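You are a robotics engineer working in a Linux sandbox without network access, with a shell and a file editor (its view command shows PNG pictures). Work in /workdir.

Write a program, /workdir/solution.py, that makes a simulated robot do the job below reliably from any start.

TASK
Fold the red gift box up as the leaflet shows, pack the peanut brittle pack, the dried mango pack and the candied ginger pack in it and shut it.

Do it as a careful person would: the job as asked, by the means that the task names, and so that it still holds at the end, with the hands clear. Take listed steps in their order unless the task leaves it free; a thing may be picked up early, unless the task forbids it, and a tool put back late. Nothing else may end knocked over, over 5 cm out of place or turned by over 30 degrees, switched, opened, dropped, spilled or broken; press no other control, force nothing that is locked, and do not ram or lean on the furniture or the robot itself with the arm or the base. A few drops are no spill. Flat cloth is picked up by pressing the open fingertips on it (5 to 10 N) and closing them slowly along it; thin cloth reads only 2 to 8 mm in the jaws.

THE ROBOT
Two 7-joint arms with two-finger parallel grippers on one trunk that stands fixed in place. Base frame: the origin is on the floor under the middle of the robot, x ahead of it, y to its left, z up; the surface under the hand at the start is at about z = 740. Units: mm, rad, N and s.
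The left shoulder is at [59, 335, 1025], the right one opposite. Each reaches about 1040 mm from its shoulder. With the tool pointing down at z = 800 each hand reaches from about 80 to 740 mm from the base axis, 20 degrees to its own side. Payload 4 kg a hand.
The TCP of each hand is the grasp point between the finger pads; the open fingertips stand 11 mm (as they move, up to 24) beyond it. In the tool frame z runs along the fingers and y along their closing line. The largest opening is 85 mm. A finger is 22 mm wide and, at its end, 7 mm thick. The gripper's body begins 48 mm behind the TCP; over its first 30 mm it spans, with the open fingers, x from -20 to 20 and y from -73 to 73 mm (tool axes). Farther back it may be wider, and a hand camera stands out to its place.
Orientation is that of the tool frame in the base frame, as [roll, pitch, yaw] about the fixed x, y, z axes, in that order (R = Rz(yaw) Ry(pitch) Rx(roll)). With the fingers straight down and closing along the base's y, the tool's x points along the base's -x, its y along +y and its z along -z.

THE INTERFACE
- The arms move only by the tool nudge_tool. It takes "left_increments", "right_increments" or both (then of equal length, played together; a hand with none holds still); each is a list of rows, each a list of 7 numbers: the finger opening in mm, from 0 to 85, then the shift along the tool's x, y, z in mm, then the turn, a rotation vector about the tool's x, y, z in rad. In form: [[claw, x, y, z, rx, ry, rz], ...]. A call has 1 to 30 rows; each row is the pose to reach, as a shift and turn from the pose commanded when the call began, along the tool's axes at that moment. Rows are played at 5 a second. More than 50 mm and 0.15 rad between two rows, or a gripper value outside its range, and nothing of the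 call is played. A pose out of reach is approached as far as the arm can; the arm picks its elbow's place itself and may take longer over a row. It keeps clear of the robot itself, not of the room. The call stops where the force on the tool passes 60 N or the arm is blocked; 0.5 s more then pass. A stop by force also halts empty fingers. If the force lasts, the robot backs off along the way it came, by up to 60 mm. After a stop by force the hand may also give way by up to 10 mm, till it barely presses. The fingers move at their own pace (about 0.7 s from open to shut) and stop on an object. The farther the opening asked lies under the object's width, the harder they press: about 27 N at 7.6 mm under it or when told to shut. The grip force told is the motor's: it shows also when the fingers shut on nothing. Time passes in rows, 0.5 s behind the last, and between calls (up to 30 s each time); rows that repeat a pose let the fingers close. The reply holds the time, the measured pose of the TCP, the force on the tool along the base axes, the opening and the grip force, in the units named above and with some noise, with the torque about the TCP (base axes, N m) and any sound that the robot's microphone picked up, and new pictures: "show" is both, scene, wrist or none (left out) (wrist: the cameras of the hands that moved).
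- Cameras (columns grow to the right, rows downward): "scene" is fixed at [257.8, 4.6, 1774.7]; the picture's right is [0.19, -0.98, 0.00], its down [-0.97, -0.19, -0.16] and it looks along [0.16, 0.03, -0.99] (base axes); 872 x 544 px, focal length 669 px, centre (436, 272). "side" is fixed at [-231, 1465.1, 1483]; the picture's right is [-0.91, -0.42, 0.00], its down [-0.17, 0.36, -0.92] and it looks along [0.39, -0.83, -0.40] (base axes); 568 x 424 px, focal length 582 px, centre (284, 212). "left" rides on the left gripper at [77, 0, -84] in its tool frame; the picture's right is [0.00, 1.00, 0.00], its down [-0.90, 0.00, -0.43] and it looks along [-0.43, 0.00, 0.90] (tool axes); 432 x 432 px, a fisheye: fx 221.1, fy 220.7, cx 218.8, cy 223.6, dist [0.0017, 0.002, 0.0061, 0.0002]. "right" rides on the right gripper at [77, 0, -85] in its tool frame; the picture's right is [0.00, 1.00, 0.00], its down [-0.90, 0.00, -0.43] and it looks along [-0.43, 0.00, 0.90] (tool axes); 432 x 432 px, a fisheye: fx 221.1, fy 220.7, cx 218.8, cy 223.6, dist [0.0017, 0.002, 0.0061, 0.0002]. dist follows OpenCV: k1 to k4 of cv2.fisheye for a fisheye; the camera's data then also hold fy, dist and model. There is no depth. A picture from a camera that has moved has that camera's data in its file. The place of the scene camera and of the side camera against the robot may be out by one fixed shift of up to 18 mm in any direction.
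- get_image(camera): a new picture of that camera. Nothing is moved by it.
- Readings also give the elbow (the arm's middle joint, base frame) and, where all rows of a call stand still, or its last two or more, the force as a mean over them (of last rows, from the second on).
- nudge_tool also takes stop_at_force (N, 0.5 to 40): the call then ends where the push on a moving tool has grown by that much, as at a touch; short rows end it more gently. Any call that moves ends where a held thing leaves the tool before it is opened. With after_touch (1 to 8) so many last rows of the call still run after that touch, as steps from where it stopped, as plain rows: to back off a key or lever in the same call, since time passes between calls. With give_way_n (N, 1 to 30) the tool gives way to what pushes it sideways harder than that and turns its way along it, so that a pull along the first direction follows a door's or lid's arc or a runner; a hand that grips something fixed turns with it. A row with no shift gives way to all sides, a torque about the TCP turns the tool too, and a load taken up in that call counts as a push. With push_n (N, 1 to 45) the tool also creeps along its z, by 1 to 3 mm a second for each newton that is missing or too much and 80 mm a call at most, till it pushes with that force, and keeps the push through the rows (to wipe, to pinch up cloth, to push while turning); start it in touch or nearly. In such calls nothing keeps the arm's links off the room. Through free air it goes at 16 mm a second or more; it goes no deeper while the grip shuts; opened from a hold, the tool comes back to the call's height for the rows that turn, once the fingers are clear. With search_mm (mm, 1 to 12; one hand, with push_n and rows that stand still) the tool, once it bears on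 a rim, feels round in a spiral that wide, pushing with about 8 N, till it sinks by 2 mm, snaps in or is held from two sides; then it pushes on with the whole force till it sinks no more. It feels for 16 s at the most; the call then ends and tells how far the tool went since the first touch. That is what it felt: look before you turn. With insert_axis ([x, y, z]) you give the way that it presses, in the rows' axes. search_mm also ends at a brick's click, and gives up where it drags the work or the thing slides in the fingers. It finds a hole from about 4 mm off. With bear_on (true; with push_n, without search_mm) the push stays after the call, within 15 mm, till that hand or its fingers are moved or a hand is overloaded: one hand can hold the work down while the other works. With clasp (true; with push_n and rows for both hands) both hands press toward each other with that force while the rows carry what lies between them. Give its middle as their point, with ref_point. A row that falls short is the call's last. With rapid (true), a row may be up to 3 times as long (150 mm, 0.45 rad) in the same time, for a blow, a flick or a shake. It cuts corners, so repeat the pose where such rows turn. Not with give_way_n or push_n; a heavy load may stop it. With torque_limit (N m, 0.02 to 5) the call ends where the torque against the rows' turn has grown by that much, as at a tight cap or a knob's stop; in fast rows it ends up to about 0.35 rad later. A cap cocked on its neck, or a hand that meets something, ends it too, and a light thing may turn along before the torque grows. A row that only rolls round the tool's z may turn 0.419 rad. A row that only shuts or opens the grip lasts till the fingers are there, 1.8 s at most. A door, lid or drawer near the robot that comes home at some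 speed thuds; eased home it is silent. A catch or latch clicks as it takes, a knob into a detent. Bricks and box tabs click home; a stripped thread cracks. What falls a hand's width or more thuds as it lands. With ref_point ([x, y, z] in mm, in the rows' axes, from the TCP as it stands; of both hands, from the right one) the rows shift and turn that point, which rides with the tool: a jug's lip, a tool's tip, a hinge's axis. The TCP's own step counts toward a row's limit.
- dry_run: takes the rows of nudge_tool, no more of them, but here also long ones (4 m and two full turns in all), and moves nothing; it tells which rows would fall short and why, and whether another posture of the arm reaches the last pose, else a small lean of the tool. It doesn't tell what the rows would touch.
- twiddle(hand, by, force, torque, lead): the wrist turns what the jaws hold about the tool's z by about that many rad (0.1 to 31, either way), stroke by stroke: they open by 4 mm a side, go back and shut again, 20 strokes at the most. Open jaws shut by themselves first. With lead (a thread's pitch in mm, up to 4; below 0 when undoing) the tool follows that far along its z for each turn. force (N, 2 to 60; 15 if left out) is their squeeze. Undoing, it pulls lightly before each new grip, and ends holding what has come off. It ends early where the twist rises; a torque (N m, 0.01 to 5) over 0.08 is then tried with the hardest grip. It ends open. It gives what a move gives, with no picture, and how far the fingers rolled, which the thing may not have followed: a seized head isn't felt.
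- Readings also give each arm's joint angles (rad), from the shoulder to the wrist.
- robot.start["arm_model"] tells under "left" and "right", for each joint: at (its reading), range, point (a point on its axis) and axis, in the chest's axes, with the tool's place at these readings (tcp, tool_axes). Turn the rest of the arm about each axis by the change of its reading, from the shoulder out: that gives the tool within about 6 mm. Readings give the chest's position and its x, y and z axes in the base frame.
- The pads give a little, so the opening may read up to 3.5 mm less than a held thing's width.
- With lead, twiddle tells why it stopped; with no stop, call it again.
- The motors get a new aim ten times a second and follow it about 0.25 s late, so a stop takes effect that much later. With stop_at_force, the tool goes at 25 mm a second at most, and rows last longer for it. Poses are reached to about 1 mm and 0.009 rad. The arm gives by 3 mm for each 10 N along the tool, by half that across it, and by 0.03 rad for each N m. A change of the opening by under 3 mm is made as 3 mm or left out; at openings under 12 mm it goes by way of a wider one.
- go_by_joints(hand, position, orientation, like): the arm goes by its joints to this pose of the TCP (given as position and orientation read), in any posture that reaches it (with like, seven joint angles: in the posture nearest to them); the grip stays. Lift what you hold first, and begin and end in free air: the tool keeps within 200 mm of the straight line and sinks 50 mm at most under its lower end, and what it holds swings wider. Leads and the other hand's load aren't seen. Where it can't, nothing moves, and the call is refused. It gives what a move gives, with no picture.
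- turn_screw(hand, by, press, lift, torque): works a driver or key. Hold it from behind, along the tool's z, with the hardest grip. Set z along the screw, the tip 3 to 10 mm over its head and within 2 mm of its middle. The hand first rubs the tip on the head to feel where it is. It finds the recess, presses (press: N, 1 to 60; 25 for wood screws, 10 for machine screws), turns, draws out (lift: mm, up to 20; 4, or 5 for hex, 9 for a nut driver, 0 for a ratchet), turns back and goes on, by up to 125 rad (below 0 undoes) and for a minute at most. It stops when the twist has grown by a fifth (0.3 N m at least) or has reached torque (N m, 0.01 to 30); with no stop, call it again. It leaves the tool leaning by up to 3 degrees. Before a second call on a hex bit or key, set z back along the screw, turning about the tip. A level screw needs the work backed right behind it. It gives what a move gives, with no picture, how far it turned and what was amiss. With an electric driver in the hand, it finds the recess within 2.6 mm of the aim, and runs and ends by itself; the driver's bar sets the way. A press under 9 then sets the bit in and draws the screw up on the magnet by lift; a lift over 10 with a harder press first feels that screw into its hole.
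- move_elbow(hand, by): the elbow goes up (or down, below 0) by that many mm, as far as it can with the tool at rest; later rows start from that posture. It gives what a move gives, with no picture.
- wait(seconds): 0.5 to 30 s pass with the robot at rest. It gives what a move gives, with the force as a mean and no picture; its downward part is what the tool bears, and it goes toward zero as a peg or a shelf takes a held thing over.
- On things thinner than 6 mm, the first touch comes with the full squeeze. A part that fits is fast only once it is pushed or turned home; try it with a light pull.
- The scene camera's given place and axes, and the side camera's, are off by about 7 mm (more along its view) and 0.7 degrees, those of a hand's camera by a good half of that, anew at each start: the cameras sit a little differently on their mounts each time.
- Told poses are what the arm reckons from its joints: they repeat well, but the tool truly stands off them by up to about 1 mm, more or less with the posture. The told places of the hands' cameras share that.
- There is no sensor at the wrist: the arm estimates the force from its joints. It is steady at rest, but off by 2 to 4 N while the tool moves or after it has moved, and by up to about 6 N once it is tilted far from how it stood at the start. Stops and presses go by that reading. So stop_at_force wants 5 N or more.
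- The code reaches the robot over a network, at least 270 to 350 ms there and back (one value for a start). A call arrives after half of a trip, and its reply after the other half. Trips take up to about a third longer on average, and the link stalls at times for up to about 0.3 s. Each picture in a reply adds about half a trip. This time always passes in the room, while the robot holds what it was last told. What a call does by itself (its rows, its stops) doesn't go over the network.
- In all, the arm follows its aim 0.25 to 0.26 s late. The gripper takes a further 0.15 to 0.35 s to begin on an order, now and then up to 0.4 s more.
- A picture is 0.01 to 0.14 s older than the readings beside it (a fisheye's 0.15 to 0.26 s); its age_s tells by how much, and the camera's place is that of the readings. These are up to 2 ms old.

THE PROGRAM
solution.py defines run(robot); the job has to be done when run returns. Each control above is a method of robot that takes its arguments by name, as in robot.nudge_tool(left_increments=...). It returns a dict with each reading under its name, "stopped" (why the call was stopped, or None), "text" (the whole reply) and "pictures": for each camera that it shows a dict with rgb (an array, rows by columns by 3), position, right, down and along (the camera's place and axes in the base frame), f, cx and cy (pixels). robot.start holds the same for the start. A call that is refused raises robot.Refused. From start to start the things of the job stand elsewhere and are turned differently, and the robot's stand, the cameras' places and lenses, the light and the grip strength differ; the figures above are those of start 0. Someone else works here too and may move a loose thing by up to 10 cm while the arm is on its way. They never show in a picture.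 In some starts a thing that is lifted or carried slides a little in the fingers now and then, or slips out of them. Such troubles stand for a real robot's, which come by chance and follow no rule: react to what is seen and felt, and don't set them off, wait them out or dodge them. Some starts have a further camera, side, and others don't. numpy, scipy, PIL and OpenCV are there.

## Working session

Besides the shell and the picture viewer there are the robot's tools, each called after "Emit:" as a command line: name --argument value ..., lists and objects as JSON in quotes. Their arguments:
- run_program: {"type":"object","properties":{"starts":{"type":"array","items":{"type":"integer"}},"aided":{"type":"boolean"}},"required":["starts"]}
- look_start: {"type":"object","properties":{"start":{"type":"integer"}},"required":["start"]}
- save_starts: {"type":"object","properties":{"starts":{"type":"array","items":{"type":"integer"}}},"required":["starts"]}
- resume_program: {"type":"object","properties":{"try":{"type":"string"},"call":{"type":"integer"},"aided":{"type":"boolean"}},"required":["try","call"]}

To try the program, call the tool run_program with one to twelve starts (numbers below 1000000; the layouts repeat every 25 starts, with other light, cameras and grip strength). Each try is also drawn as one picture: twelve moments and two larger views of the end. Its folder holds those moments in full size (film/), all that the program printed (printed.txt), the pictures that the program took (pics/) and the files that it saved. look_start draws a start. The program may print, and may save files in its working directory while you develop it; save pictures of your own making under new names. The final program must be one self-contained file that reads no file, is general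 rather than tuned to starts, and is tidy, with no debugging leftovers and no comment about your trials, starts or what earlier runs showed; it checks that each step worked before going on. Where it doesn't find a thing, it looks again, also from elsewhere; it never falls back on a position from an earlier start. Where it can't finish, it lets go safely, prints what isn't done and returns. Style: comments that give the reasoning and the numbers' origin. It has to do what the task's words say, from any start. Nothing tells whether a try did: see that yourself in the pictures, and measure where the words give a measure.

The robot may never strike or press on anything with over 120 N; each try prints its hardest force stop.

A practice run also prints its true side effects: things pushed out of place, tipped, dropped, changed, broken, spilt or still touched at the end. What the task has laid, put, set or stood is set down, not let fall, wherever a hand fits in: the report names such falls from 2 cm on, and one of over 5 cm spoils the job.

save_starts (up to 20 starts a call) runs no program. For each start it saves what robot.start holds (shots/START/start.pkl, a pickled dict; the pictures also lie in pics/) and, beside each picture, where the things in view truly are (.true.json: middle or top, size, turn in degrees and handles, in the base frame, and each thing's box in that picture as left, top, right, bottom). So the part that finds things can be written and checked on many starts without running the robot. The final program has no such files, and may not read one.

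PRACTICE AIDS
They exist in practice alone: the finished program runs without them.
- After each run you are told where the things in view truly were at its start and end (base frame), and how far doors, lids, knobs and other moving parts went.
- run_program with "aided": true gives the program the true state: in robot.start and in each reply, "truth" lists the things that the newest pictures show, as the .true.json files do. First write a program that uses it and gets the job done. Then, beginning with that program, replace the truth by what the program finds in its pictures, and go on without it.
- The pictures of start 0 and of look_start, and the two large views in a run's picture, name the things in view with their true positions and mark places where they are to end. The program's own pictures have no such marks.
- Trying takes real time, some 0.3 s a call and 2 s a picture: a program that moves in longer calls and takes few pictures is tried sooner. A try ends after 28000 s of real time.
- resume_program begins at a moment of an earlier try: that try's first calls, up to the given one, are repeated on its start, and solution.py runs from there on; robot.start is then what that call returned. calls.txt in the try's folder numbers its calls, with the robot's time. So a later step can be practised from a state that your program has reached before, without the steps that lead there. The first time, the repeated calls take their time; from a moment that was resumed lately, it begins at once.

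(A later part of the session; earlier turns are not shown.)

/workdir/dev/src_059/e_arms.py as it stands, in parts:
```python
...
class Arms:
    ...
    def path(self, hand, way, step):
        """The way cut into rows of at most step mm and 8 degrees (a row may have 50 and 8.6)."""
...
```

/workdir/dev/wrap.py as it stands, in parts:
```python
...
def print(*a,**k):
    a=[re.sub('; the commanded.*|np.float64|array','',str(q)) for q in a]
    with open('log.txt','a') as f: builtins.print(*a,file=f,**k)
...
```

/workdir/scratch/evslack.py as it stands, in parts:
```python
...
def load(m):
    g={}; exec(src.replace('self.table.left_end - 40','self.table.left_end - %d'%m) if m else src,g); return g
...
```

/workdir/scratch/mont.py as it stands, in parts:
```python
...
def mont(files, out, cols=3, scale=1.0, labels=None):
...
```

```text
truly, at the end (base frame, mm): red gift box middle [465.0, 127.0, 742.0], turned -169.0 degrees; peanut brittle pack middle [415.0, -352.0, 758.0], turned -41.0 degrees; red gift box inside top [465.0, 125.0, 743.0], turned -169.0 degrees; dried mango pack middle [464.0, -337.0, 758.0], turned -41.0 degrees; candied ginger pack middle [518.0, -269.0, 758.0], turned -39.0 degrees; sweets board middle [469.0, -330.0, 744.0], turned -39.0 degrees; red gift box wall top middle [452.0, 197.0, 790.0], turned to 88.6 degrees (shut 90.0, open 0.0); red gift box front wall middle [451.0, 200.0, 766.0], turned to 89.4 degrees (shut 90.0, open 0.0); red gift box left front ear middle [513.0, 208.0, 766.0], turned to 89.6 degrees (shut 90.0, open 0.0); red gift box inner wall middle [453.0, 193.0, 766.0], turned to 90.5 degrees (shut 90.0, open 0.0); red gift box right front ear middle [390.0, 185.0, 766.0], turned to 89.6 degrees (shut 90.0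, open 0.0); red gift box lid flap middle [516.0, -148.0, 742.0], turned to 0.0 degrees (shut 90.0, open 0.0); red gift box right lid wing middle [397.0, -84.0, 742.0], turned to 0.0 degrees (shut 90.0, open 0.0); red gift box left side middle [555.0, 144.0, 766.0], turned to 89.3 degrees (shut 90.0, open 0.0); pink napkin middle [733.0, 498.0, 759.0], its own corners [[714.0, 443.0, 741.0], [626.0, 474.0, 757.0], [683.0, 543.0, 741.0], [859.0, 449.0, 746.0]], 26% lying open; red gift box right side middle [375.0, 110.0, 766.0], turned to 89.3 degrees (shut 90.0, open 0.0)
truly, parts that move: red gift box right side turns from 90 (shut) to 0 (open) degrees: 0 at the start, 0 to 160.1 on the way, 89.3 at the end; red gift box back wall turns from 90 (shut) to 0 (open) degrees: -0 at the start, -0.9 to 1.4 on the way, -0.1 at the end; red gift box right back ear turns from 90 (shut) to 0 (open) degrees: 0 at the start, -76.3 to 146.5 on the way, 81.3 at the end; red gift box front wall turns from 90 (shut) to 0 (open) degrees: -0 at the start, -0.1 to 90.6 on the way, 89.4 at the end; red gift box lid flap turns from 90 (shut) to 0 (open) degrees: 0 at the start, 0 to 0 on the way, 0 at the end; red gift box right front ear turns from 90 (shut) to 0 (open) degrees: -0 at the start, -76.3 to 146.7 on the way, 89.6 at the end; red gift box wall top turns from 90 (shut) to 0 (open) degrees: -0 at the start, -0.8 to 90.3 on the way, 88.6 at the end; red gift box left side turns from 90 (shut) to 0 (open) degrees: 0 at the start, 0 to 159.5 on the way, 89.3 at the end
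packing: stopped in row 5 (right hand): the held thing left the tool; the commanded pose is now the measured one
packing: stopped in row 1 (right hand): the force on the tool changed by as much as was asked; the commanded pose now lies on the row's line, as far along as the tool got
packing: stopped in row 1 (right hand): the force on the tool changed by as much as was asked; the commanded pose now lies on the row's line, as far along as the tool got
packing: stopped in row 1 (right hand): the force on the tool changed by as much as was asked; the commanded pose now lies on the row's line, as far along as the tool got
packing: stopped in row 1 (right hand): the force on the tool changed by as much as was asked; the commanded pose now lies on the row's line, as far along as the tool got
packing: stopped in row 1 (right hand): the force on the tool changed by as much as was asked; the commanded pose now lies on the row's line, as far along as the tool got
packing: stopped in row 1 (right hand): the force on the tool changed by as much as was asked; the commanded pose now lies on the row's line, as far along as the tool got
packing: stopped in row 1 (right hand): the force on the tool changed by as much as was asked; the commanded pose now lies on the row's line, as far along as the tool got
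packing: stopped in row 1 (right hand): the force on the tool changed by as much as was asked; the commanded pose now lies on the row's line, as far along as the tool got
packing: stopped in row 1 (right hand): the force on the tool changed by as much as was asked; the commanded pose now lies on the row's line, as far along as the tool got
Stopped at packing. Not done: pack, fold back wall, fold wings, fold flap, close box

start 216: the program ran to its end; ended at 834 s after 406 calls; force stops 0; side effects: none; picture: runs/059_start216/film.png
truly, at the start (base frame, mm): red gift box middle [503.0, 254.0, 741.0], turned -7.0 degrees; peanut brittle pack middle [403.0, -177.0, 758.0], turned -109.0 degrees; red gift box inside top [503.0, 256.0, 743.0], turned -7.0 degrees; dried mango pack middle [477.0, -203.0, 758.0], turned -109.0 degrees; candied ginger pack middle [550.0, -229.0, 758.0], turned -109.0 degrees; red gift box left side middle [388.0, 269.0, 741.0], turned to 0.0 degrees (shut 90.0, open 0.0); red gift box front wall middle [490.0, 157.0, 741.0], turned to -0.0 degrees (shut 90.0, open 0.0); red gift box back wall middle [515.0, 352.0, 741.0], turned to -0.0 degrees (shut 90.0, open 0.0); red gift box wall top middle [487.0, 129.0, 741.0], turned to -0.0 degrees (shut 90.0, open 0.0); red gift box left front ear middle [375.0, 170.0, 741.0], turned to -0.0 degrees (shut 90.0, open 0.0); red gift box left back ear middle [400.0, 366.0, 741.0], turned to 0.0 degrees (shut 90.0, open 0.0); red gift box right side middle [617.0, 240.0, 741.0], turned to 0.0 degrees (shut 90.0, open 0.0); red gift box inner wall middle [483.0, 103.0, 741.0], turned to 0.0 degrees (shut 90.0, open 0.0); red gift box right front ear middle [605.0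, 140.0, 741.0], turned to -0.0 degrees (shut 90.0, open 0.0); red gift box right back ear middle [629.0, 336.0, 741.0], turned to 0.0 degrees (shut 90.0, open 0.0); red gift box lid middle [527.0, 444.0, 741.0], turned to -0.0 degrees (shut 90.0, open 0.0)
truly, at the end (base frame, mm): red gift box middle [525.0, 131.0, 741.0], turned 4.0 degrees; peanut brittle pack middle [574.0, 143.0, 753.0], turned -86.0 degrees; red gift box inside top [525.0, 133.0, 743.0], turned 4.0 degrees; dried mango pack middle [533.0, 136.0, 753.0], turned -86.0 degrees; candied ginger pack middle [471.0, 133.0, 753.0], turned -85.0 degrees; red gift box wall top middle [530.0, 60.0, 790.0], turned to 87.8 degrees (shut 90.0, open 0.0); red gift box left front ear middle [468.0, 56.0, 766.0], turned to 89.6 degrees (shut 90.0, open 0.0); red gift box front wall middle [530.0, 57.0, 766.0], turned to 89.4 degrees (shut 90.0, open 0.0); red gift box inner wall middle [530.0, 64.0, 766.0], turned to 91.4 degrees (shut 90.0, open 0.0); red gift box lid flap middle [530.0, 69.0, 769.0], turned to 86.7 degrees (shut 90.0, open 0.0); red gift box left back ear middle [456.0, 198.0, 766.0], turned to 89.4 degrees (shut 90.0, open 0.0); red gift box back wall middle [520.0, 206.0, 766.0], turned to 87.4 degrees (shut 90.0, open 0.0); red gift box right front ear middle [592.0, 65.0, 766.0], turned to 89.6 degrees (shut 90.0, open 0.0); sweets board middle [477.0, -203.0, 744.0], turned -109.0 degrees; red gift box lid middle [525.0, 138.0, 789.0], turned to 92.9 degrees (shut 90.0, open 0.0); red gift box left lid wing middle [439.0, 129.0, 771.0], turned to 93.1 degrees (shut 90.0, open 0.0)
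truly, parts that move: red gift box left side turns from 90 (shut) to 0 (open) degrees: 0 at the start, 0 to 159.9 on the way, 89.5 at the end; red gift box front wall turns from 90 (shut) to 0 (open) degrees: -0 at the start, -0.1 to 90.6 on the way, 89.4 at the end; red gift box back wall turns from 90 (shut) to 0 (open) degrees: -0 at the start, -0.8 to 90.5 on the way, 87.4 at the end; red gift box wall top turns from 90 (shut) to 0 (open) degrees: -0 at the start, -0.2 to 89.6 on the way, 87.8 at the end; red gift box left front ear turns from 90 (shut) to 0 (open) degrees: -0 at the start, -75.7 to 147.9 on the way, 89.6 at the end; red gift box left back ear turns from 90 (shut) to 0 (open) degrees: 0 at the start, -75.6 to 147.5 on the way, 89.4 at the end; red gift box right side turns from 90 (shut) to 0 (open) degrees: 0 at the start, 0 to 159.3 on the way, 89 at the end; red gift box inner wall turns from 90 (shut) to 0 (open) degrees: 0 at the start, 0 to 123.9 on the way, 91.4 at the end

start 217: the program ran to its end; ended at 867 s after 422 calls; force stops 0; side effects: none; picture: runs/059_start217/film.png
truly, at the start (base frame, mm): red gift box middle [434.0, 312.0, 741.0], turned 169.0 degrees; peanut brittle pack middle [491.0, -106.0, 758.0], turned 114.0 degrees; red gift box inside top [433.0, 310.0, 743.0], turned 169.0 degrees; dried mango pack middle [420.0, -138.0, 758.0], turned 114.0 degrees; candied ginger pack middle [349.0, -171.0, 758.0], turned 114.0 degrees; sweets board middle [420.0, -138.0, 744.0], turned 114.0 degrees; red gift box front wall middle [453.0, 409.0, 741.0], turned to -0.0 degrees (shut 90.0, open 0.0); red gift box left front ear middle [566.0, 388.0, 741.0], turned to -0.0 degrees (shut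 90.0, open 0.0); red gift box wall top middle [458.0, 435.0, 741.0], turned to -0.0 degrees (shut 90.0, open 0.0); red gift box left side middle [547.0, 290.0, 741.0], turned to 0.0 degrees (shut 90.0, open 0.0); red gift box inner wall middle [463.0, 462.0, 741.0], turned to 0.0 degrees (shut 90.0, open 0.0); red gift box back wall middle [415.0, 216.0, 741.0], turned to -0.0 degrees (shut 90.0, open 0.0); red gift box left back ear middle [529.0, 194.0, 741.0], turned to 0.0 degrees (shut 90.0, open 0.0); red gift box right front ear middle [339.0, 432.0, 741.0], turned to -0.0 degrees (shut 90.0, open 0.0); red gift box lid flap middle [381.0, 37.0, 741.0], turned to 0.0 degrees (shut 90.0, open 0.0); red gift box right side middle [320.0, 334.0, 741.0], turned to 0.0 degrees (shut 90.0, open 0.0)
truly, at the end (base frame, mm): red gift box middle [442.0, 295.0, 741.0], turned 171.0 degrees; peanut brittle pack middle [492.0, 280.0, 753.0], turned 80.0 degrees; red gift box inside top [442.0, 294.0, 743.0], turned 171.0 degrees; dried mango pack middle [450.0, 290.0, 753.0], turned 80.0 degrees; candied ginger pack middle [386.0, 297.0, 753.0], turned 83.0 degrees; red gift box wall top middle [453.0, 366.0, 790.0], turned to 82.6 degrees (shut 90.0, open 0.0); red gift box right front ear middle [391.0, 375.0, 766.0], turned to 89.6 degrees (shut 90.0, open 0.0); red gift box front wall middle [453.0, 369.0, 766.0], turned to 89.4 degrees (shut 90.0, open 0.0); red gift box lid flap middle [452.0, 358.0, 770.0], turned to 87.1 degrees (shut 90.0, open 0.0); red gift box inner wall middle [452.0, 362.0, 767.0], turned to 96.5 degrees (shut 90.0, open 0.0); red gift box right back ear middle [368.0, 235.0, 766.0], turned to 89.4 degrees (shut 90.0, open 0.0); red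 gift box back wall middle [431.0, 221.0, 766.0], turned to 87.4 degrees (shut 90.0, open 0.0); red gift box left front ear middle [515.0, 356.0, 766.0], turned to 89.6 degrees (shut 90.0, open 0.0); red gift box lid middle [441.0, 288.0, 790.0], turned to 92.5 degrees (shut 90.0, open 0.0); red gift box right lid wing middle [357.0, 304.0, 771.0], turned to 94.1 degrees (shut 90.0, open 0.0); red gift box right side middle [352.0, 309.0, 766.0], turned to 89.5 degrees (shut 90.0, open 0.0)
truly, parts that move: red gift box front wall turns from 90 (shut) to 0 (open) degrees: -0 at the start, -0 to 90.6 on the way, 89.4 at the end; red gift box left front ear turns from 90 (shut) to 0 (open) degrees: -0 at the start, -76.1 to 148.1 on the way, 89.6 at the end; red gift box wall top turns from 90 (shut) to 0 (open) degrees: -0 at the start, -0 to 82.7 on the way, 82.6 at the end; red gift box left side turns from 90 (shut) to 0 (open) degrees: 0 at the start, 0 to 160.1 on the way, 89.5 at the end; red gift box inner wall turns from 90 (shut) to 0 (open) degrees: 0 at the start, 0 to 121.9 on the way, 96.5 at the end; red gift box back wall turns from 90 (shut) to 0 (open) degrees: -0 at the start, -0.9 to 90.5 on the way, 87.4 at the end; red gift box left back ear turns from 90 (shut) to 0 (open) degrees: 0 at the start, -76.1 to 148.2 on the way, 89.4 at the end; red gift box right front ear turns from 90 (shut) to 0 (open) degrees: -0 at the start, -74.6 to 146.8 on the way, 89.6 at the end
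packing: stopped in row 4 (right hand): the held thing left the tool; the commanded pose is now the measured one

start 218: the program ran to its end; ended at 852 s after 420 calls; force stops 0; side effects: none; picture: runs/059_start218/film.png
truly, at the start (base frame, mm): red gift box middle [389.0, 187.0, 741.0], turned -179.0 degrees; peanut brittle pack middle [263.0, -282.0, 758.0], turned -107.0 degrees; red gift box inside top [389.0, 186.0, 743.0], turned -179.0 degrees; dried mango pack middle [337.0, -305.0, 758.0], turned -107.0 degrees; candied ginger pack middle [412.0, -327.0, 758.0], turned -107.0 degrees; gift box leaflet middle [668.0, 91.0, 873.0], turned -85.0 degrees; red gift box left back ear middle [505.0, 91.0, 741.0], turned to 0.0 degrees (shut 90.0, open 0.0); red gift box left side middle [505.0, 188.0, 741.0], turned to 0.0 degrees (shut 90.0, open 0.0); red gift box left lid wing middle [496.0, -6.0, 741.0], turned to 0.0 degrees (shut 90.0, open 0.0); red gift box back wall middle [390.0, 89.0, 741.0], turned to -0.0 degrees (shut 90.0, open 0.0); sweets board middle [337.0, -305.0, 744.0], turned -107.0 degrees; red gift box lid middle [391.0, -4.0, 741.0], turned to -0.0 degrees (shut 90.0, open 0.0); red gift box left front ear middle [504.0, 288.0, 741.0], turned to -0.0 degrees (shut 90.0, open 0.0); red gift box lid flap middle [392.0, -92.0, 741.0], turned to 0.0 degrees (shut 90.0, open 0.0); red gift box front wall middle [388.0, 286.0, 741.0], turned to -0.0 degrees (shut 90.0, open 0.0); red gift box right back ear middle [275.0, 88.0, 741.0], turned to 0.0 degrees (shut 90.0, open 0.0)
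truly, at the end (base frame, mm): red gift box middle [378.0, 106.0, 741.0], turned 173.0 degrees; peanut brittle pack middle [428.0, 93.0, 753.0], turned -96.0 degrees; red gift box inside top [378.0, 104.0, 743.0], turned 173.0 degrees; dried mango pack middle [385.0, 102.0, 753.0], turned -96.0 degrees; candied ginger pack middle [322.0, 104.0, 753.0], turned -97.0 degrees; red gift box wall top middle [386.0, 177.0, 790.0], turned to 89.2 degrees (shut 90.0, open 0.0); red gift box front wall middle [386.0, 180.0, 766.0], turned to 89.4 degrees (shut 90.0, open 0.0); red gift box lid flap middle [385.0, 168.0, 769.0], turned to 86.7 degrees (shut 90.0, open 0.0); red gift box inner wall middle [385.0, 173.0, 766.0], turned to 90.0 degrees (shut 90.0, open 0.0); red gift box right back ear middle [305.0, 43.0, 766.0], turned to 89.4 degrees (shut 90.0, open 0.0); red gift box back wall middle [369.0, 31.0, 766.0], turned to 87.4 degrees (shut 90.0, open 0.0); red gift box left front ear middle [448.0, 169.0, 766.0], turned to 89.6 degrees (shut 90.0, open 0.0); red gift box lid middle [377.0, 99.0, 789.0], turned to 92.9 degrees (shut 90.0, open 0.0); red gift box right lid wing middle [292.0, 112.0, 771.0], turned to 94.8 degrees (shut 90.0, open 0.0); red gift box right side middle [287.0, 117.0, 766.0], turned to 89.5 degrees (shut 90.0, open 0.0); red gift box left back ear middle [434.0, 28.0, 766.0], turned to 89.4 degrees (shut 90.0, open 0.0)
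truly, parts that move: red gift box left back ear turns from 90 (shut) to 0 (open) degrees: 0 at the start, -75.6 to 147.7 on the way, 89.4 at the end; red gift box left side turns from 90 (shut) to 0 (open) degrees: 0 at the start, 0 to 160 on the way, 89.5 at the end; red gift box left lid wing turns from 90 (shut) to 0 (open) degrees: 0 at the start, 0 to 166.9 on the way, 95.4 at the end; red gift box back wall turns from 90 (shut) to 0 (open) degrees: -0 at the start, -0.8 to 90.6 on the way, 87.4 at the end; red gift box lid turns from 90 (shut) to 0 (open) degrees: -0 at the start, -3 to 92.9 on the way, 92.9 at the end; red gift box left front ear turns from 90 (shut) to 0 (open) degrees: -0 at the start, -75.7 to 148.3 on the way, 89.6 at the end; red gift box lid flap turns from 90 (shut) to 0 (open) degrees: 0 at the start, -5.1 to 129.9 on the way, 86.7 at the end; red gift box front wall turns from 90 (shut) to 0 (open) degrees: -0 at the start, -0.1 to 90.6 on the way, 89.4 at the end

start 219: the program ran to its end; ended at 854 s after 417 calls; force stops 0; side effects: none; picture: runs/059_start219/film.png
truly, at the start (base frame, mm): red gift box middle [492.0, 180.0, 741.0], turned -177.0 degrees; peanut brittle pack middle [591.0, -284.0, 758.0], turned 83.0 degrees; red gift box inside top [492.0, 178.0, 743.0], turned -177.0 degrees; dried mango pack middle [513.0, -275.0, 758.0], turned 83.0 degrees; candied ginger pack middle [436.0, -266.0, 758.0], turned 83.0 degrees; sweets board middle [513.0, -275.0, 744.0], turned 83.0 degrees; red gift box back wall middle [496.0, 82.0, 741.0], turned to -0.0 degrees (shut 90.0, open 0.0); red gift box right side middle [376.0, 175.0, 741.0], turned to 0.0 degrees (shut 90.0, open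 0.0); red gift box right back ear middle [381.0, 77.0, 741.0], turned to 0.0 degrees (shut 90.0, open 0.0); yellow t-shirt middle [791.0, -417.0, 772.0], its own corners (two of the hem, then the upper outer ends) [[689.0, -444.0, 742.0], [778.0, -458.0, 741.0], [864.0, -488.0, 743.0], [753.0, -323.0, 741.0]], the middle of its top edge [887.0, -383.0, 749.0], 23% lying open; red gift box lid middle [500.0, -11.0, 741.0], turned to -0.0 degrees (shut 90.0, open 0.0); red gift box front wall middle [487.0, 278.0, 741.0], turned to -0.0 degrees (shut 90.0, open 0.0); red gift box right lid wing middle [395.0, -19.0, 741.0], turned to 0.0 degrees (shut 90.0, open 0.0); red gift box right front ear middle [372.0, 275.0, 741.0], turned to -0.0 degrees (shut 90.0, open 0.0); red gift box left side middle [607.0, 185.0, 741.0], turned to 0.0 degrees (shut 90.0, open 0.0); red gift box left back ear middle [612.0, 88.0, 741.0], turned to 0.0 degrees (shut 90.0, open 0.0)
truly, at the end (base frame, mm): red gift box middle [496.0, 143.0, 741.0], turned 172.0 degrees; peanut brittle pack middle [546.0, 123.0, 753.0], turned 81.0 degrees; red gift box inside top [496.0, 141.0, 743.0], turned 172.0 degrees; dried mango pack middle [504.0, 134.0, 753.0], turned 81.0 degrees; candied ginger pack middle [439.0, 145.0, 753.0], turned 82.0 degrees; red gift box wall top middle [506.0, 213.0, 790.0], turned to 85.5 degrees (shut 90.0, open 0.0); red gift box right front ear middle [444.0, 222.0, 766.0], turned to 89.6 degrees (shut 90.0, open 0.0); red gift box front wall middle [507.0, 216.0, 766.0], turned to 89.4 degrees (shut 90.0, open 0.0); red gift box lid flap middle [505.0, 205.0, 770.0], turned to 87.1 degrees (shut 90.0, open 0.0); red gift box inner wall middle [506.0, 209.0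, 766.0], turned to 93.6 degrees (shut 90.0, open 0.0); red gift box right back ear middle [422.0, 82.0, 766.0], turned to 89.4 degrees (shut 90.0, open 0.0); red gift box back wall middle [485.0, 68.0, 766.0], turned to 87.4 degrees (shut 90.0, open 0.0); red gift box left front ear middle [568.0, 204.0, 766.0], turned to 89.6 degrees (shut 90.0, open 0.0); red gift box lid middle [495.0, 136.0, 790.0], turned to 92.5 degrees (shut 90.0, open 0.0); red gift box right lid wing middle [411.0, 151.0, 771.0], turned to 95.2 degrees (shut 90.0, open 0.0); red gift box left back ear middle [550.0, 63.0, 766.0], turned to 89.4 degrees (shut 90.0, open 0.0)
truly, parts that move: red gift box back wall turns from 90 (shut) to 0 (open) degrees: -0 at the start, -0.9 to 90.5 on the way, 87.4 at the end; red gift box right side turns from 90 (shut) to 0 (open) degrees: 0 at the start, 0 to 160 on the way, 89.5 at the end; red gift box right back ear turns from 90 (shut) to 0 (open) degrees: 0 at the start, -76 to 148.7 on the way, 89.4 at the end; red gift box lid turns from 90 (shut) to 0 (open) degrees: -0 at the start, -3 to 92.5 on the way, 92.5 at the end; red gift box front wall turns from 90 (shut) to 0 (open) degrees: -0 at the start, -0.1 to 90.6 on the way, 89.4 at the end; red gift box right lid wing turns from 90 (shut) to 0 (open) degrees: 0 at the start, 0 to 166.8 on the way, 95.2 at the end; red gift box right front ear turns from 90 (shut) to 0 (open) degrees: -0 at the start, -76 to 147.6 on the way, 89.6 at the end; red gift box left side turns from 90 (shut) to 0 (open) degrees: 0 at the start, 0 to 159.2 on the way, 89.5 at the end
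packing: stopped in row 1 (right hand): the force on the tool changed by as much as was asked; the commanded pose now lies on the row's line, as far along as the tool got
```

```bash
cd /workdir; ls runs/059_start215 runs/059_start215/pics | head -150; cat scratch/unaided.py; cat scratch/ends.py; cat scratch/mont.py; python3 scratch/ends.py '059_*'
```

```text
runs/059_start215:
calls.txt
film
film.png
pics
printed.txt
solution.py

runs/059_start215/pics:
000_left.json
000_left.png
000_right.json
000_right.png
000_scene.json
000_scene.png
000_side.json
000_side.png
007_left.json
007_left.png
008_right.json
008_right.png
011_left.json
011_left.png
012_right.json
012_right.png
014_left.json
014_left.png
015_right.json
015_right.png
018_left.json
018_left.png
019_right.json
019_right.png
023_left.json
023_left.png
024_right.json
024_right.png
032_left.json
032_left.png
033_right.json
033_right.png
035_left.json
035_left.png
037_right.json
037_right.png
043_left.json
043_left.png
044_right.json
044_right.png
063_left.json
063_left.png
064_right.json
064_right.png
066_left.json
066_left.png
067_right.json
067_right.png
075_left.json
075_left.png
076_right.json
076_right.png
091_left.json
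091_left.png
092_right.json
092_right.png
095_left.json
095_left.png
096_right.json
096_right.png
102_left.json
102_left.png
103_right.json
103_right.png
117_left.json
117_left.png
118_right.json
118_right.png
121_left.json
121_left.png
122_right.json
122_right.png
127_left.json
127_left.png
128_right.json
128_right.png
141_left.json
141_left.png
142_right.json
142_right.png
146_left.json
146_left.png
147_right.json
147_right.png
154_left.json
154_left.png
155_right.json
155_right.png
171_left.json
171_left.png
172_right.json
172_right.png
174_left.json
174_left.png
175_right.json
175_right.png
182_left.json
182_left.png
183_right.json
183_right.png
202_left.json
202_left.png
203_right.json
203_right.png
207_left.json
207_left.png
209_left.json
209_left.png
212_right.json
212_right.png
214_right.json
214_right.png
216_right.json
216_right.png
227_left.json
227_left.png
230_left.json
230_left.png
233_right.json
233_right.png
235_right.json
235_right.png
237_right.json
237_right.png
244_left.json
244_left.png
246_left.json
246_left.png
249_right.json
249_right.png
252_right.json
252_right.png
254_right.json
254_right.png
260_left.json
260_left.png
263_left.json
263_left.png
266_right.json
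266_right.png
268_right.json
"""helpers for the pictures of an unaided run"""
import sys,json,glob,os,cv2,numpy as np
exec(''.join(open(f).read() for f in sorted(glob.glob(os.environ.get('SRC','/workdir/src')+'/[a-d]*.py'))))
np.set_printoptions(precision=1,suppress=True,linewidth=170)
class Run:
    def __init__(s,run):
        s.d=f'/workdir/runs/{run}/pics/'; s.mounts={h:np.zeros(6) for h in HANDS}
        s.names=sorted([os.path.basename(p)[:-5] for p in glob.glob(s.d+'*.json') if p.endswith(('left.json','right.json')) and not os.path.basename(p).startswith('000')],key=lambda n:int(n.split('_')[0]))
        V=[s.view(n) for n in s.names[:8]]
        box=search_box(V[:2],[Box(0,0,y,m) for m in (1,-1) for y in (-60,-20,20,60)]); s.box=box.fitted(V,mounts=list(s.mounts.values()))
    def pic(s,n):
        p=json.load(open(s.d+n+'.json')); return {k:np.array(v) if isinstance(v,list) else v for k,v in p.items()}
    def view(s,n):
        p=s.pic(n); p['rgb']=cv2.imread(s.d+n+'.png')[...,::-1]; return View(p,s.mounts[n.split('_')[1]])
    def stock_pairs(s):
        L=[n for n in s.names if n.endswith('left')]; out=[]
        for a,b in zip(L,L[1:]):
            pa,pb=s.pic(a)['position'],s.pic(b)['position']
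            if abs(pa[2]-1014)<4 and abs(pb[2]-1014)<4 and abs(pa[1]-pb[1]-110)<4 and abs(pa[0]-pb[0])<4: out.append((a,b))
        return out
import sys,glob,cv2,numpy as np,os
rows=[]
for d in sorted(glob.glob('runs/'+sys.argv[1])):
    P=sorted([p for p in glob.glob(d+'/pics/*.png')],key=lambda p:int(os.path.basename(p).split('_')[0]))[-2:]
    ims=[]
    for p in P:
        im=cv2.imread(p); f=im.astype(float)+60; red=((np.log(f[...,2]/f[...,1])>0.4)&(abs(np.log(f[...,0]/f[...,1])+0.1)<0.15)).astype(np.uint8)
        n,lab,st,cen=cv2.connectedComponentsWithStats(cv2.dilate(red,np.ones((5,5)))); k=1+st[1:,4].argmax(); x,y=cen[k].astype(int)
        im=cv2.copyMakeBorder(im,100,100,100,100,0)[y:y+200,x+35:x+165]; ims.append(im)
    im=np.hstack(ims); cv2.putText(im,d.split('start')[1],(3,14),0,0.5,(0,255,255),2); rows.append(im)
while len(rows)%5: rows.append(rows[0]*0)
cv2.imwrite('scratch/m.png',np.vstack([np.hstack(rows[i:i+5]) for i in range(0,len(rows),5)]))
import sys, cv2, numpy as np
def mont(files, out, cols=3, scale=1.0, labels=None):
    ims=[cv2.imread(f) for f in files]
    h=max(i.shape[0] for i in ims); w=max(i.shape[1] for i in ims)
    rows=(len(ims)+cols-1)//cols
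    M=np.zeros((rows*h,cols*w,3),np.uint8)
    for k,i in enumerate(ims):
        r,c=divmod(k,cols); M[r*h:r*h+i.shape[0],c*w:c*w+i.shape[1]]=i
        cv2.putText(M,(labels[k] if labels else files[k][-28:]),(c*w+5,r*h+20),0,0.6,(0,255,255),2)
    if scale!=1: M=cv2.resize(M,None,fx=scale,fy=scale,interpolation=cv2.INTER_AREA if scale<1 else cv2.INTER_CUBIC)
    cv2.imwrite(out,M)
if __name__=='__main__':
    mont(sys.argv[4:],sys.argv[1],int(sys.argv[2]),float(sys.argv[3]))
```

View /workdir/runs/059_start215/film.png

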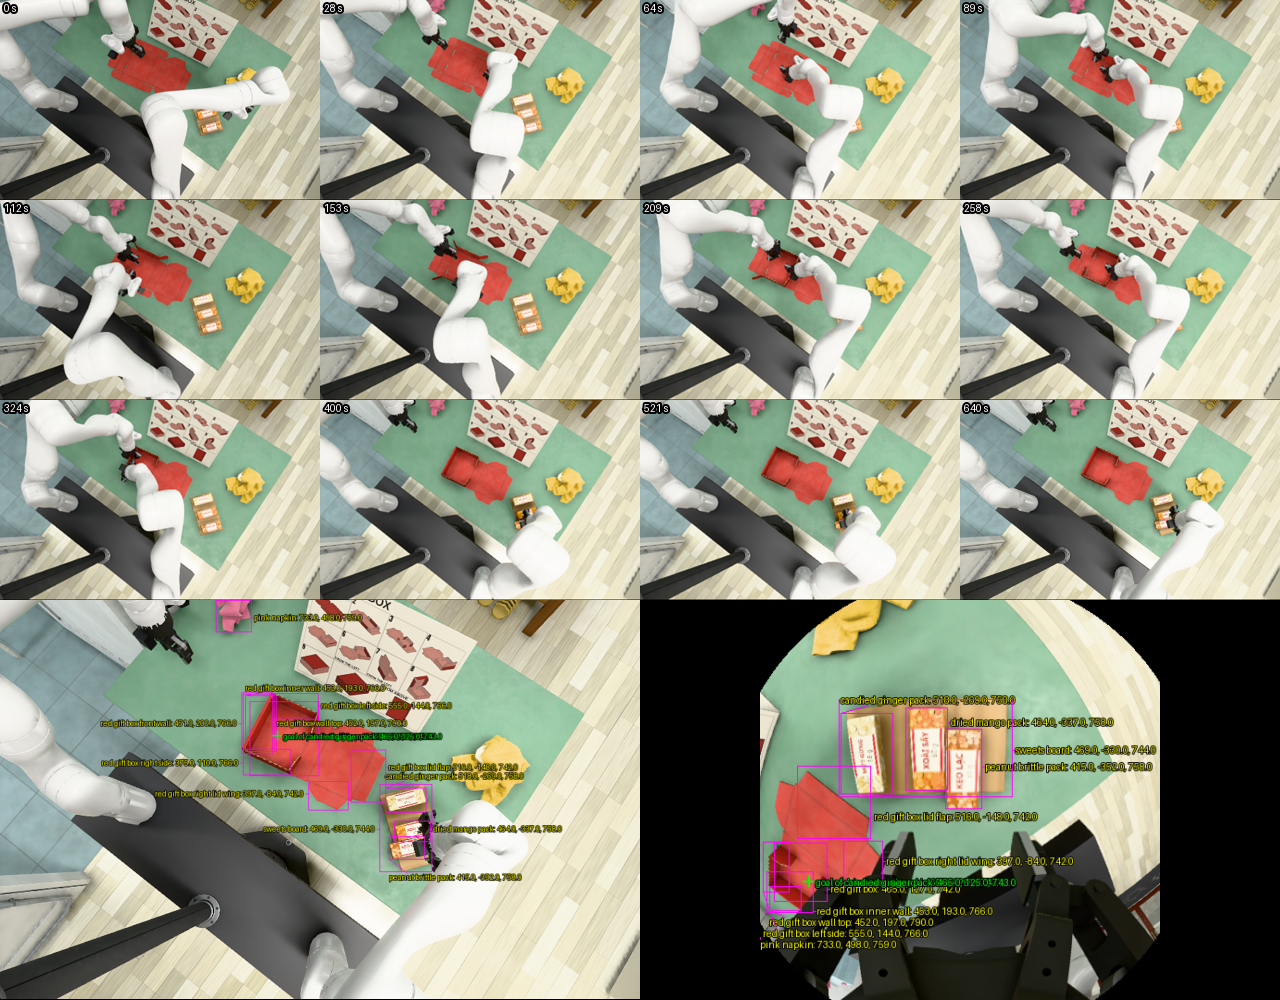

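View /workdir/scratch/m.png

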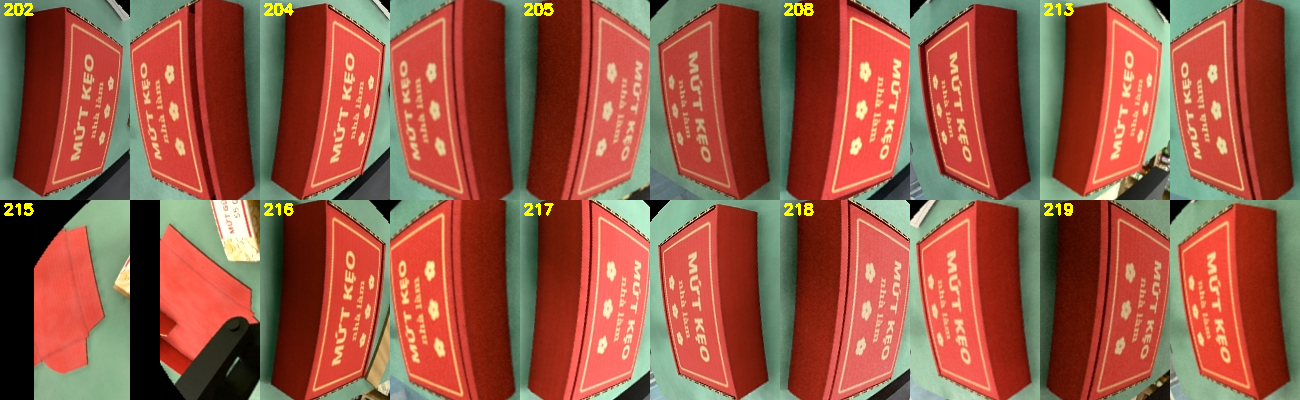

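```bash
cd /workdir; for s in 213 215 217 219; do echo == $s; grep -n -i -E "stopp|left the|force on" runs/059_start$s/calls.txt | cut -c1-220 | head -12; done; sed -n 205,232p runs/059_start215/calls.txt | cut -c1-200
```

```text
== 213
== 215
== 217
== 219
205 407.8 s nudge_tool
206 408.1 s get_image
207 410.7 s nudge_tool
208 411.1 s get_image
209 416.8 s nudge_tool
210 418.1 s nudge_tool
211 418.4 s get_image
212 420.9 s nudge_tool
213 421.3 s get_image
214 429.3 s nudge_tool
215 429.7 s get_image
216 432.7 s nudge_tool
217 434.6 s nudge_tool
218 436.3 s nudge_tool
219 438.3 s nudge_tool
220 441.2 s nudge_tool
221 441.6 s get_image
222 443.3 s nudge_tool
223 443.7 s get_image
224 448.0 s nudge_tool
225 449.3 s nudge_tool
226 449.6 s get_image
227 451.4 s nudge_tool
228 451.7 s get_image
229 458.8 s nudge_tool
230 459.2 s get_image
231 462.0 s nudge_tool
232 463.9 s nudge_tool
```

```bash
cd /workdir; cat > scratch/packpics.py <<'E'
import sys,glob,os,json,cv2,numpy as np
sys.path.insert(0,'scratch'); from mont import mont
d='runs/'+sys.argv[1]+'/pics/'
N=sorted([os.path.basename(p)[:-5] for p in glob.glob(d+'*.json') if p.endswith(('left.json','right.json'))],key=lambda n:int(n.split('_')[0]))
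P={n:json.load(open(d+n+'.json'))['position'] for n in N}
a,b=int(sys.argv[2]),int(sys.argv[3])
sel=[n for n in N if a<=int(n.split('_')[0])<=b]
for n in sel: print(n,np.round(P[n]))
if len(sys.argv)>4:
    sel=[n for n in sel if n.split('_')[0] in sys.argv[4].split(',')]
    mont([d+n+'.png' for n in sel],'scratch/m.png',min(4,len(sel)),0.8,sel)
E
python3 scratch/packpics.py 059_start219 200 330; python3 scratch/packpics.py 059_start213 200 360
```

```text
209_left [ 536.  279. 1038.]
210_right [ 494.  -28. 1038.]
213_left [ 500.  197. 1014.]
215_left [ 500.   88. 1015.]
218_right [ 513. -220. 1014.]
220_right [ 513. -330. 1015.]
223_right [ 582. -360.  927.]
229_left [ 558.  431. 1014.]
230_right [524.  54. 914.]
238_left [ 501.  197. 1014.]
240_left [ 501.   87. 1014.]
243_right [ 513. -220. 1014.]
245_right [ 513. -330. 1014.]
248_right [ 504. -351.  925.]
254_left [ 557.  432. 1014.]
255_right [473.  62. 913.]
263_left [ 500.  197. 1014.]
265_left [ 500.   87. 1014.]
268_right [ 513. -220. 1014.]
270_right [ 513. -330. 1015.]
277_right [ 427. -341.  926.]
283_left [ 500.  198. 1014.]
286_left [ 500.   88. 1014.]
289_right [ 514. -220. 1014.]
291_right [ 514. -331. 1014.]
293_right [ 454. -355.  924.]
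300_left [ 558.  432. 1015.]
301_right [455.  65. 915.]
308_left [ 500.  199. 1015.]
310_left [ 500.   88. 1015.]
313_left [561.  36. 912.]
314_right [ 532. -169.  953.]
319_left [561.  39. 838.]
320_right [ 532. -169.  953.]
329_left [ 534.  279. 1038.]
330_right [ 490.  -29. 1038.]
202_left [ 466.  137. 1014.]
204_left [ 466.   27. 1014.]
207_right [ 556. -341. 1014.]
210_right [ 556. -451. 1014.]
212_right [ 604. -305.  926.]
218_left [ 522.  370. 1014.]
220_right [515. 158. 914.]
227_left [ 466.  138. 1014.]
229_left [ 466.   28. 1014.]
233_right [ 556. -341. 1014.]
235_right [ 555. -451. 1014.]
237_right [ 628. -380.  928.]
244_left [ 522.  371. 1014.]
245_right [463. 167. 913.]
252_left [ 465.  138. 1014.]
254_left [ 465.   28. 1014.]
258_right [ 555. -340. 1014.]
260_right [ 555. -451. 1014.]
266_right [ 652. -453.  928.]
276_left [ 465.  136. 1014.]
278_left [ 464.   26. 1013.]
281_right [ 555. -342. 1014.]
284_right [ 555. -452. 1014.]
286_right [ 649. -450.  927.]
295_left [ 465.  138. 1014.]
297_left [ 465.   28. 1013.]
301_right [ 556. -341. 1014.]
303_right [ 556. -451. 1014.]
305_right [ 641. -440.  927.]
316_left [ 465.  138. 1014.]
318_left [ 464.   28. 1014.]
321_right [ 555. -341. 1014.]
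323_right [ 555. -451. 1014.]
325_right [ 598. -317.  925.]
332_left [ 522.  373. 1014.]
333_right [444. 168. 915.]
340_left [ 465.  138. 1014.]
342_left [ 465.   28. 1014.]
344_left [586. 372. 954.]
345_right [554. 166. 912.]
352_left [585. 372. 954.]
353_right [553. 162. 838.]
```

```bash
cd /workdir; python3 scratch/packpics.py 059_start219 200 330 270,277,291,293 >/dev/null; cp scratch/m.png scratch/a.png; python3 scratch/packpics.py 059_start213 200 360 266,286,305,325 > /dev/null; python3 - <<'E'
import cv2,numpy as np
cv2.imwrite('scratch/m.png',np.vstack([cv2.imread('scratch/a.png'),cv2.imread('scratch/m.png')]))
E
sed -n 274,286p runs/059_start219/calls.txt
```

```text
274 570.4 s nudge_tool
275 571.6 s nudge_tool
276 572.0 s get_image
277 572.5 s get_image
278 574.0 s nudge_tool
279 575.6 s nudge_tool
280 577.0 s nudge_tool
281 578.3 s nudge_tool
282 581.3 s nudge_tool
283 583.4 s nudge_tool
284 585.2 s nudge_tool
285 587.6 s nudge_tool
286 588.0 s get_image
```

View /workdir/scratch/m.png

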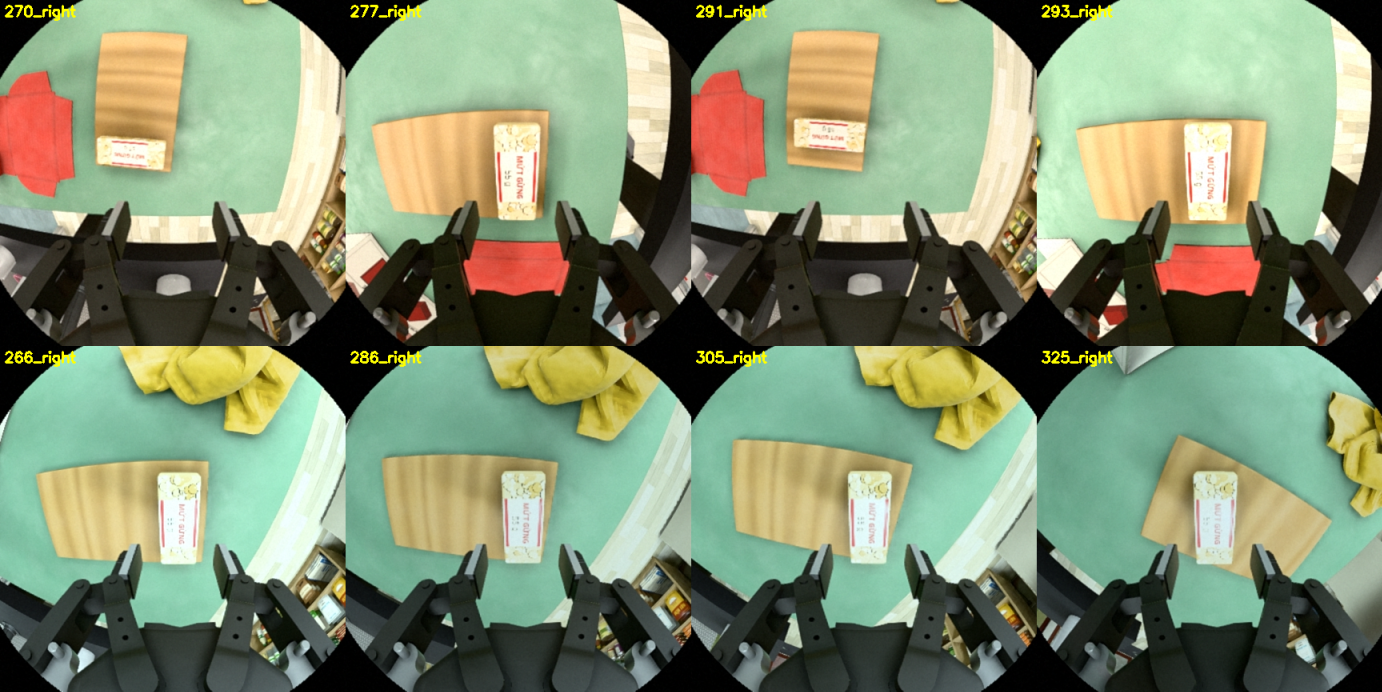

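```bash
cd /workdir; cat dev/wrap.py; python3 scratch/packpics.py 059_start215 196 240
```

```text
# ================= dev wrapper =================
import builtins, os, pickle, time, traceback
np.set_printoptions(precision=1, suppress=True, linewidth=170)
def print(*a,**k):
    a=[re.sub('; the commanded.*|np.float64|array','',str(q)) for q in a]
    with open('log.txt','a') as f: builtins.print(*a,file=f,**k)
def dbg(*a):
    with open('dbg.txt','a') as f: builtins.print(*a,file=f)
SHORT={'far':'F','near':'N','side':'s','front':'f','back':'b','ear':'e','wall':'w','lid':'L','wing':'wg','flap':'fl','top':'t','inner':'i'}
def short(n): return ''.join(SHORT.get(w,w) for w in n.split())
class Spy:
    def __init__(s,robot):
        s.r=robot; s.start=robot.start; s.Refused=robot.Refused; s.n=0; s.fresh={}; s.pics=[]; s.looks=[]; s.elbow=(0,''); s.clock=robot.start['clock']
    def __getattr__(s,name):
        f=getattr(s.r,name)
        def g(**k):
            r=f(**k); s.n+=1; s.clock=r.get('clock',s.clock)
            if r.get('pictures'):
                for t in r.get('truth',[]) or []: s.fresh[t['name'].replace('red gift box ','')]=t
                for c,p in r['pictures'].items(): s.pics.append(dict(n=s.n,cam=c,pic={**p,'rgb':cv2.imencode('.png',p['rgb'])[1]},truth=r.get('truth')))
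            extra=[l for l in r['text'].split('\n') if l.startswith('heard') or 'out of reach' in l or 'leant' in l]
            who=[q.name for q in traceback.extract_stack() if q.name not in ('g','go','move','act','<lambda>')][-1]
            if 'left_elbow' in r and name!='get_image':
                with open('joints.txt','a') as fj: builtins.print(s.n,who,*[(h[0],np.round(r[h+'_position']).astype(int).tolist(),np.round(r[h+'_joint angles'],1).tolist(),np.round(r[h+'_elbow']).astype(int).tolist()) for h in HANDS],file=fj)
            if 'left_elbow' in r: s.elbow=max(s.elbow,(r['left_elbow'][1],who))
            if extra: print('  TEXT c%d'%s.n,who,re.sub('approached as far as the arm can: row \\d+ |\\(1 is at the shoulder\\)','',' | '.join(extra))[:110])
            if r.get('stopped'):
                print('  STOP c%d'%s.n,who,r['stopped'][15:75])
                if 'held thing' not in r['stopped']: dbg('STOP c%d'%s.n,r['text'])
            return r
        return g
def true_state(job):
    T=job.arms.robot.fresh; m=job.box.mirror; ang={}
    for k,t in T.items():
        if 'now' in t:
            n=k.replace('lid wing','wing').replace('lid flap','flap').replace('left','far' if m>0 else 'near').replace('right','near' if m>0 else 'far')
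            ang[n]=t['now']
    pts=[]
    for n,p in (('left side',(91.5*m,0)),('right side',(-91.5*m,0)),('front wall',(0,74.1)),('back wall',(0,-74.1))):
        if n in T and 'pivot' in T[n]: pts.append((p,job.box.from_room(T[n]['pivot'])[:2]))
    e=None
    if len(pts)>=3:
        A=np.array([p[0] for p in pts],float); Bq=np.array([p[1] for p in pts],float); a=A-A.mean(0); q=Bq-Bq.mean(0)
        e=np.r_[Bq.mean(0)-A.mean(0),np.degrees(np.arctan2((a[:,0]*q[:,1]-a[:,1]*q[:,0]).sum(),(a*q).sum()))]
    elif 'red gift box' in T: e=job.box.from_room(T['red gift box']['centre'])[:2]
    return e,ang
_look=Workplace.look
def look(s,*o,**k):
    spy=s.arms.robot; V=k.get('views')
    if not V: spy.fresh={}; V=[s.arms.view(h) for h in HANDS]
    before=s.box.copy(); spy.looks.append(dict(n=spy.n,pose=before.pose,mirror=before.mirror,angles=before.angles,outcomes=o))
    try: moved=_look(s,*o,views=V)
    except Upset: print('  LOOK FAILED c%d'%spy.n); raise
    e,ang=true_state(s); said=s.__dict__.setdefault('said',{}); out=[]
    for n in CREASES:
        a=s.box.angles[n]; t=ang.get(n)
        if abs(a-said.get(n,(0,0))[0])>6 or (t is not None and abs(t-said.get(n,(0,0))[1])>4):
            said[n]=(a,a if t is None else t); out.append('%s=%.0f'%(short(n),a)+('' if t is None else '/%.0f'%t))
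    c=s.box.cost(V); line=' c%d t%.0f cost%.2f mv%.0f'%(spy.n,spy.clock,c,moved)+('' if e is None else ' e'+','.join('%.1f'%v for v in e))+' '+' '.join(out)
    dbg(line)
    if o or c>0.12 or moved>5 or (e is not None and np.abs(e).max()>2.5): print(line)
    return moved
Workplace.look=look
def peek(s,tag,hand=None):
    spy=s.arms.robot; spy.fresh={}
    for h in HANDS: spy.get_image(camera=h)
    e,ang=true_state(s); said=s.__dict__.setdefault('peeked',{}); out=[]
    for n,t in ang.items():
        if abs(t-said.get(n,0))>1.5: said[n]=t; out.append('%s=%.0f'%(short(n),t))
    print('  .',tag,'c%d'%spy.n,'e',e,'tilt',spy.fresh.get('red gift box',{}).get('tilt'),*[('F',(s.arms.force(h)@s.box.axes).round().astype(int).tolist(),s.lag(h).round().astype(int).tolist()) for h in ([hand] if hand else (s.front,s.back))],' '.join(out))
Workplace.peek=peek
def checkpoint(job,name):
    spy=job.arms.robot
    st={k:v for k,v in job.__dict__.items() if k not in ('arms','box','table')}
    pickle.dump(dict(n=spy.n,st=st,box=job.box and (job.box.pose,job.box.mirror,job.box.angles),table=job.table and job.table.__dict__,aim=job.arms.aim,mounts=job.arms.mounts),open('ck_%s.pkl'%name,'wb'))
    with open('cks.txt','a') as f: builtins.print(name,spy.n,'t%.0f'%spy.clock,file=f)
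_slide=Workplace.slide
def slide(s,change): print(' slide',s.box.pose,change,'slack %.0f'%s.slack(s.box.pose[None,:2],s.box.pose[2])[0]); _slide(s,change)
Workplace.slide=slide
def jump(job,run,call):
    """state after the look that ended at this call of that run"""
    no=re.search(r'start(\d+)',os.getcwd()).group(1); D=pickle.load(open('/workdir/runs/%s_start%s/data.pkl'%(run,no),'rb'))
    L=[l for l in D['looks'] if l['n']>call][0]; job.box=Box(*L['pose'],L['mirror'],L['angles']); job.arms.robot.n=call
    for h in HANDS: job.arms.aim[h][3]=job.box.pose[2]; job.arms.aim[h]=job.arms.measured(h); job.arms.aim[h][6]=0
def run(robot):
    spy=Spy(robot); job=Job(spy); steps=job.steps(); names=[f.__name__ for f in steps]; k=0
    if RESUME:
        no=re.search(r'start(\d+)',os.getcwd()).group(1)
        d=pickle.load(open('/workdir/runs/%s_start%s/ck_%s.pkl'%(RESUME[0],no,RESUME[1]),'rb')); k=names.index(RESUME[1])
        job.__dict__.update(d['st']); job.box=Box(*d['box'][0],d['box'][1],d['box'][2]); job.table=TableMap.__new__(TableMap); job.table.__dict__.update(d['table'])
        job.arms.aim,job.arms.mounts,spy.n=d['aim'],d['mounts'],d['n']
        job.table.__dict__.setdefault('left_end',790)
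    try:
        if 'experiment' in globals(): k=names.index(experiment(job))
        for f in steps[k:]:
            checkpoint(job,f.__name__)
            if f.__name__==UNTIL: break
            f()
            if f.__name__=='survey': print('box',job.box.pose,job.box.mirror,'board',job.board,'e',true_state(job)[0],'slack %.0f'%job.slack(job.box.pose[None,:2],job.box.pose[2])[0])
        else: print('DONE')
    except Exception as ex:
        print('FAILED',repr(ex)[:200]) if isinstance(ex,(Failed,Upset)) else print(traceback.format_exc()[-700:])
    print('end c%d t%.0f'%(spy.n,spy.clock),'elbow',spy.elbow,'end',job.table and job.table.left_end)
    pickle.dump(dict(pics=spy.pics,mounts=job.arms.mounts,looks=getattr(spy,'looks',[])),open('data.pkl','wb'))
202_left [ 457.  267. 1037.]
203_right [ 514.  -38. 1039.]
207_left [ 468.  181. 1014.]
209_left [ 467.   71. 1013.]
212_right [ 468. -272. 1015.]
214_right [ 468. -382. 1015.]
216_right [ 480. -436.  928.]
227_left [ 466.  182. 1014.]
230_left [ 466.   72. 1014.]
233_right [ 468. -272. 1015.]
235_right [ 468. -382. 1015.]
237_right [ 475. -399.  929.]
```

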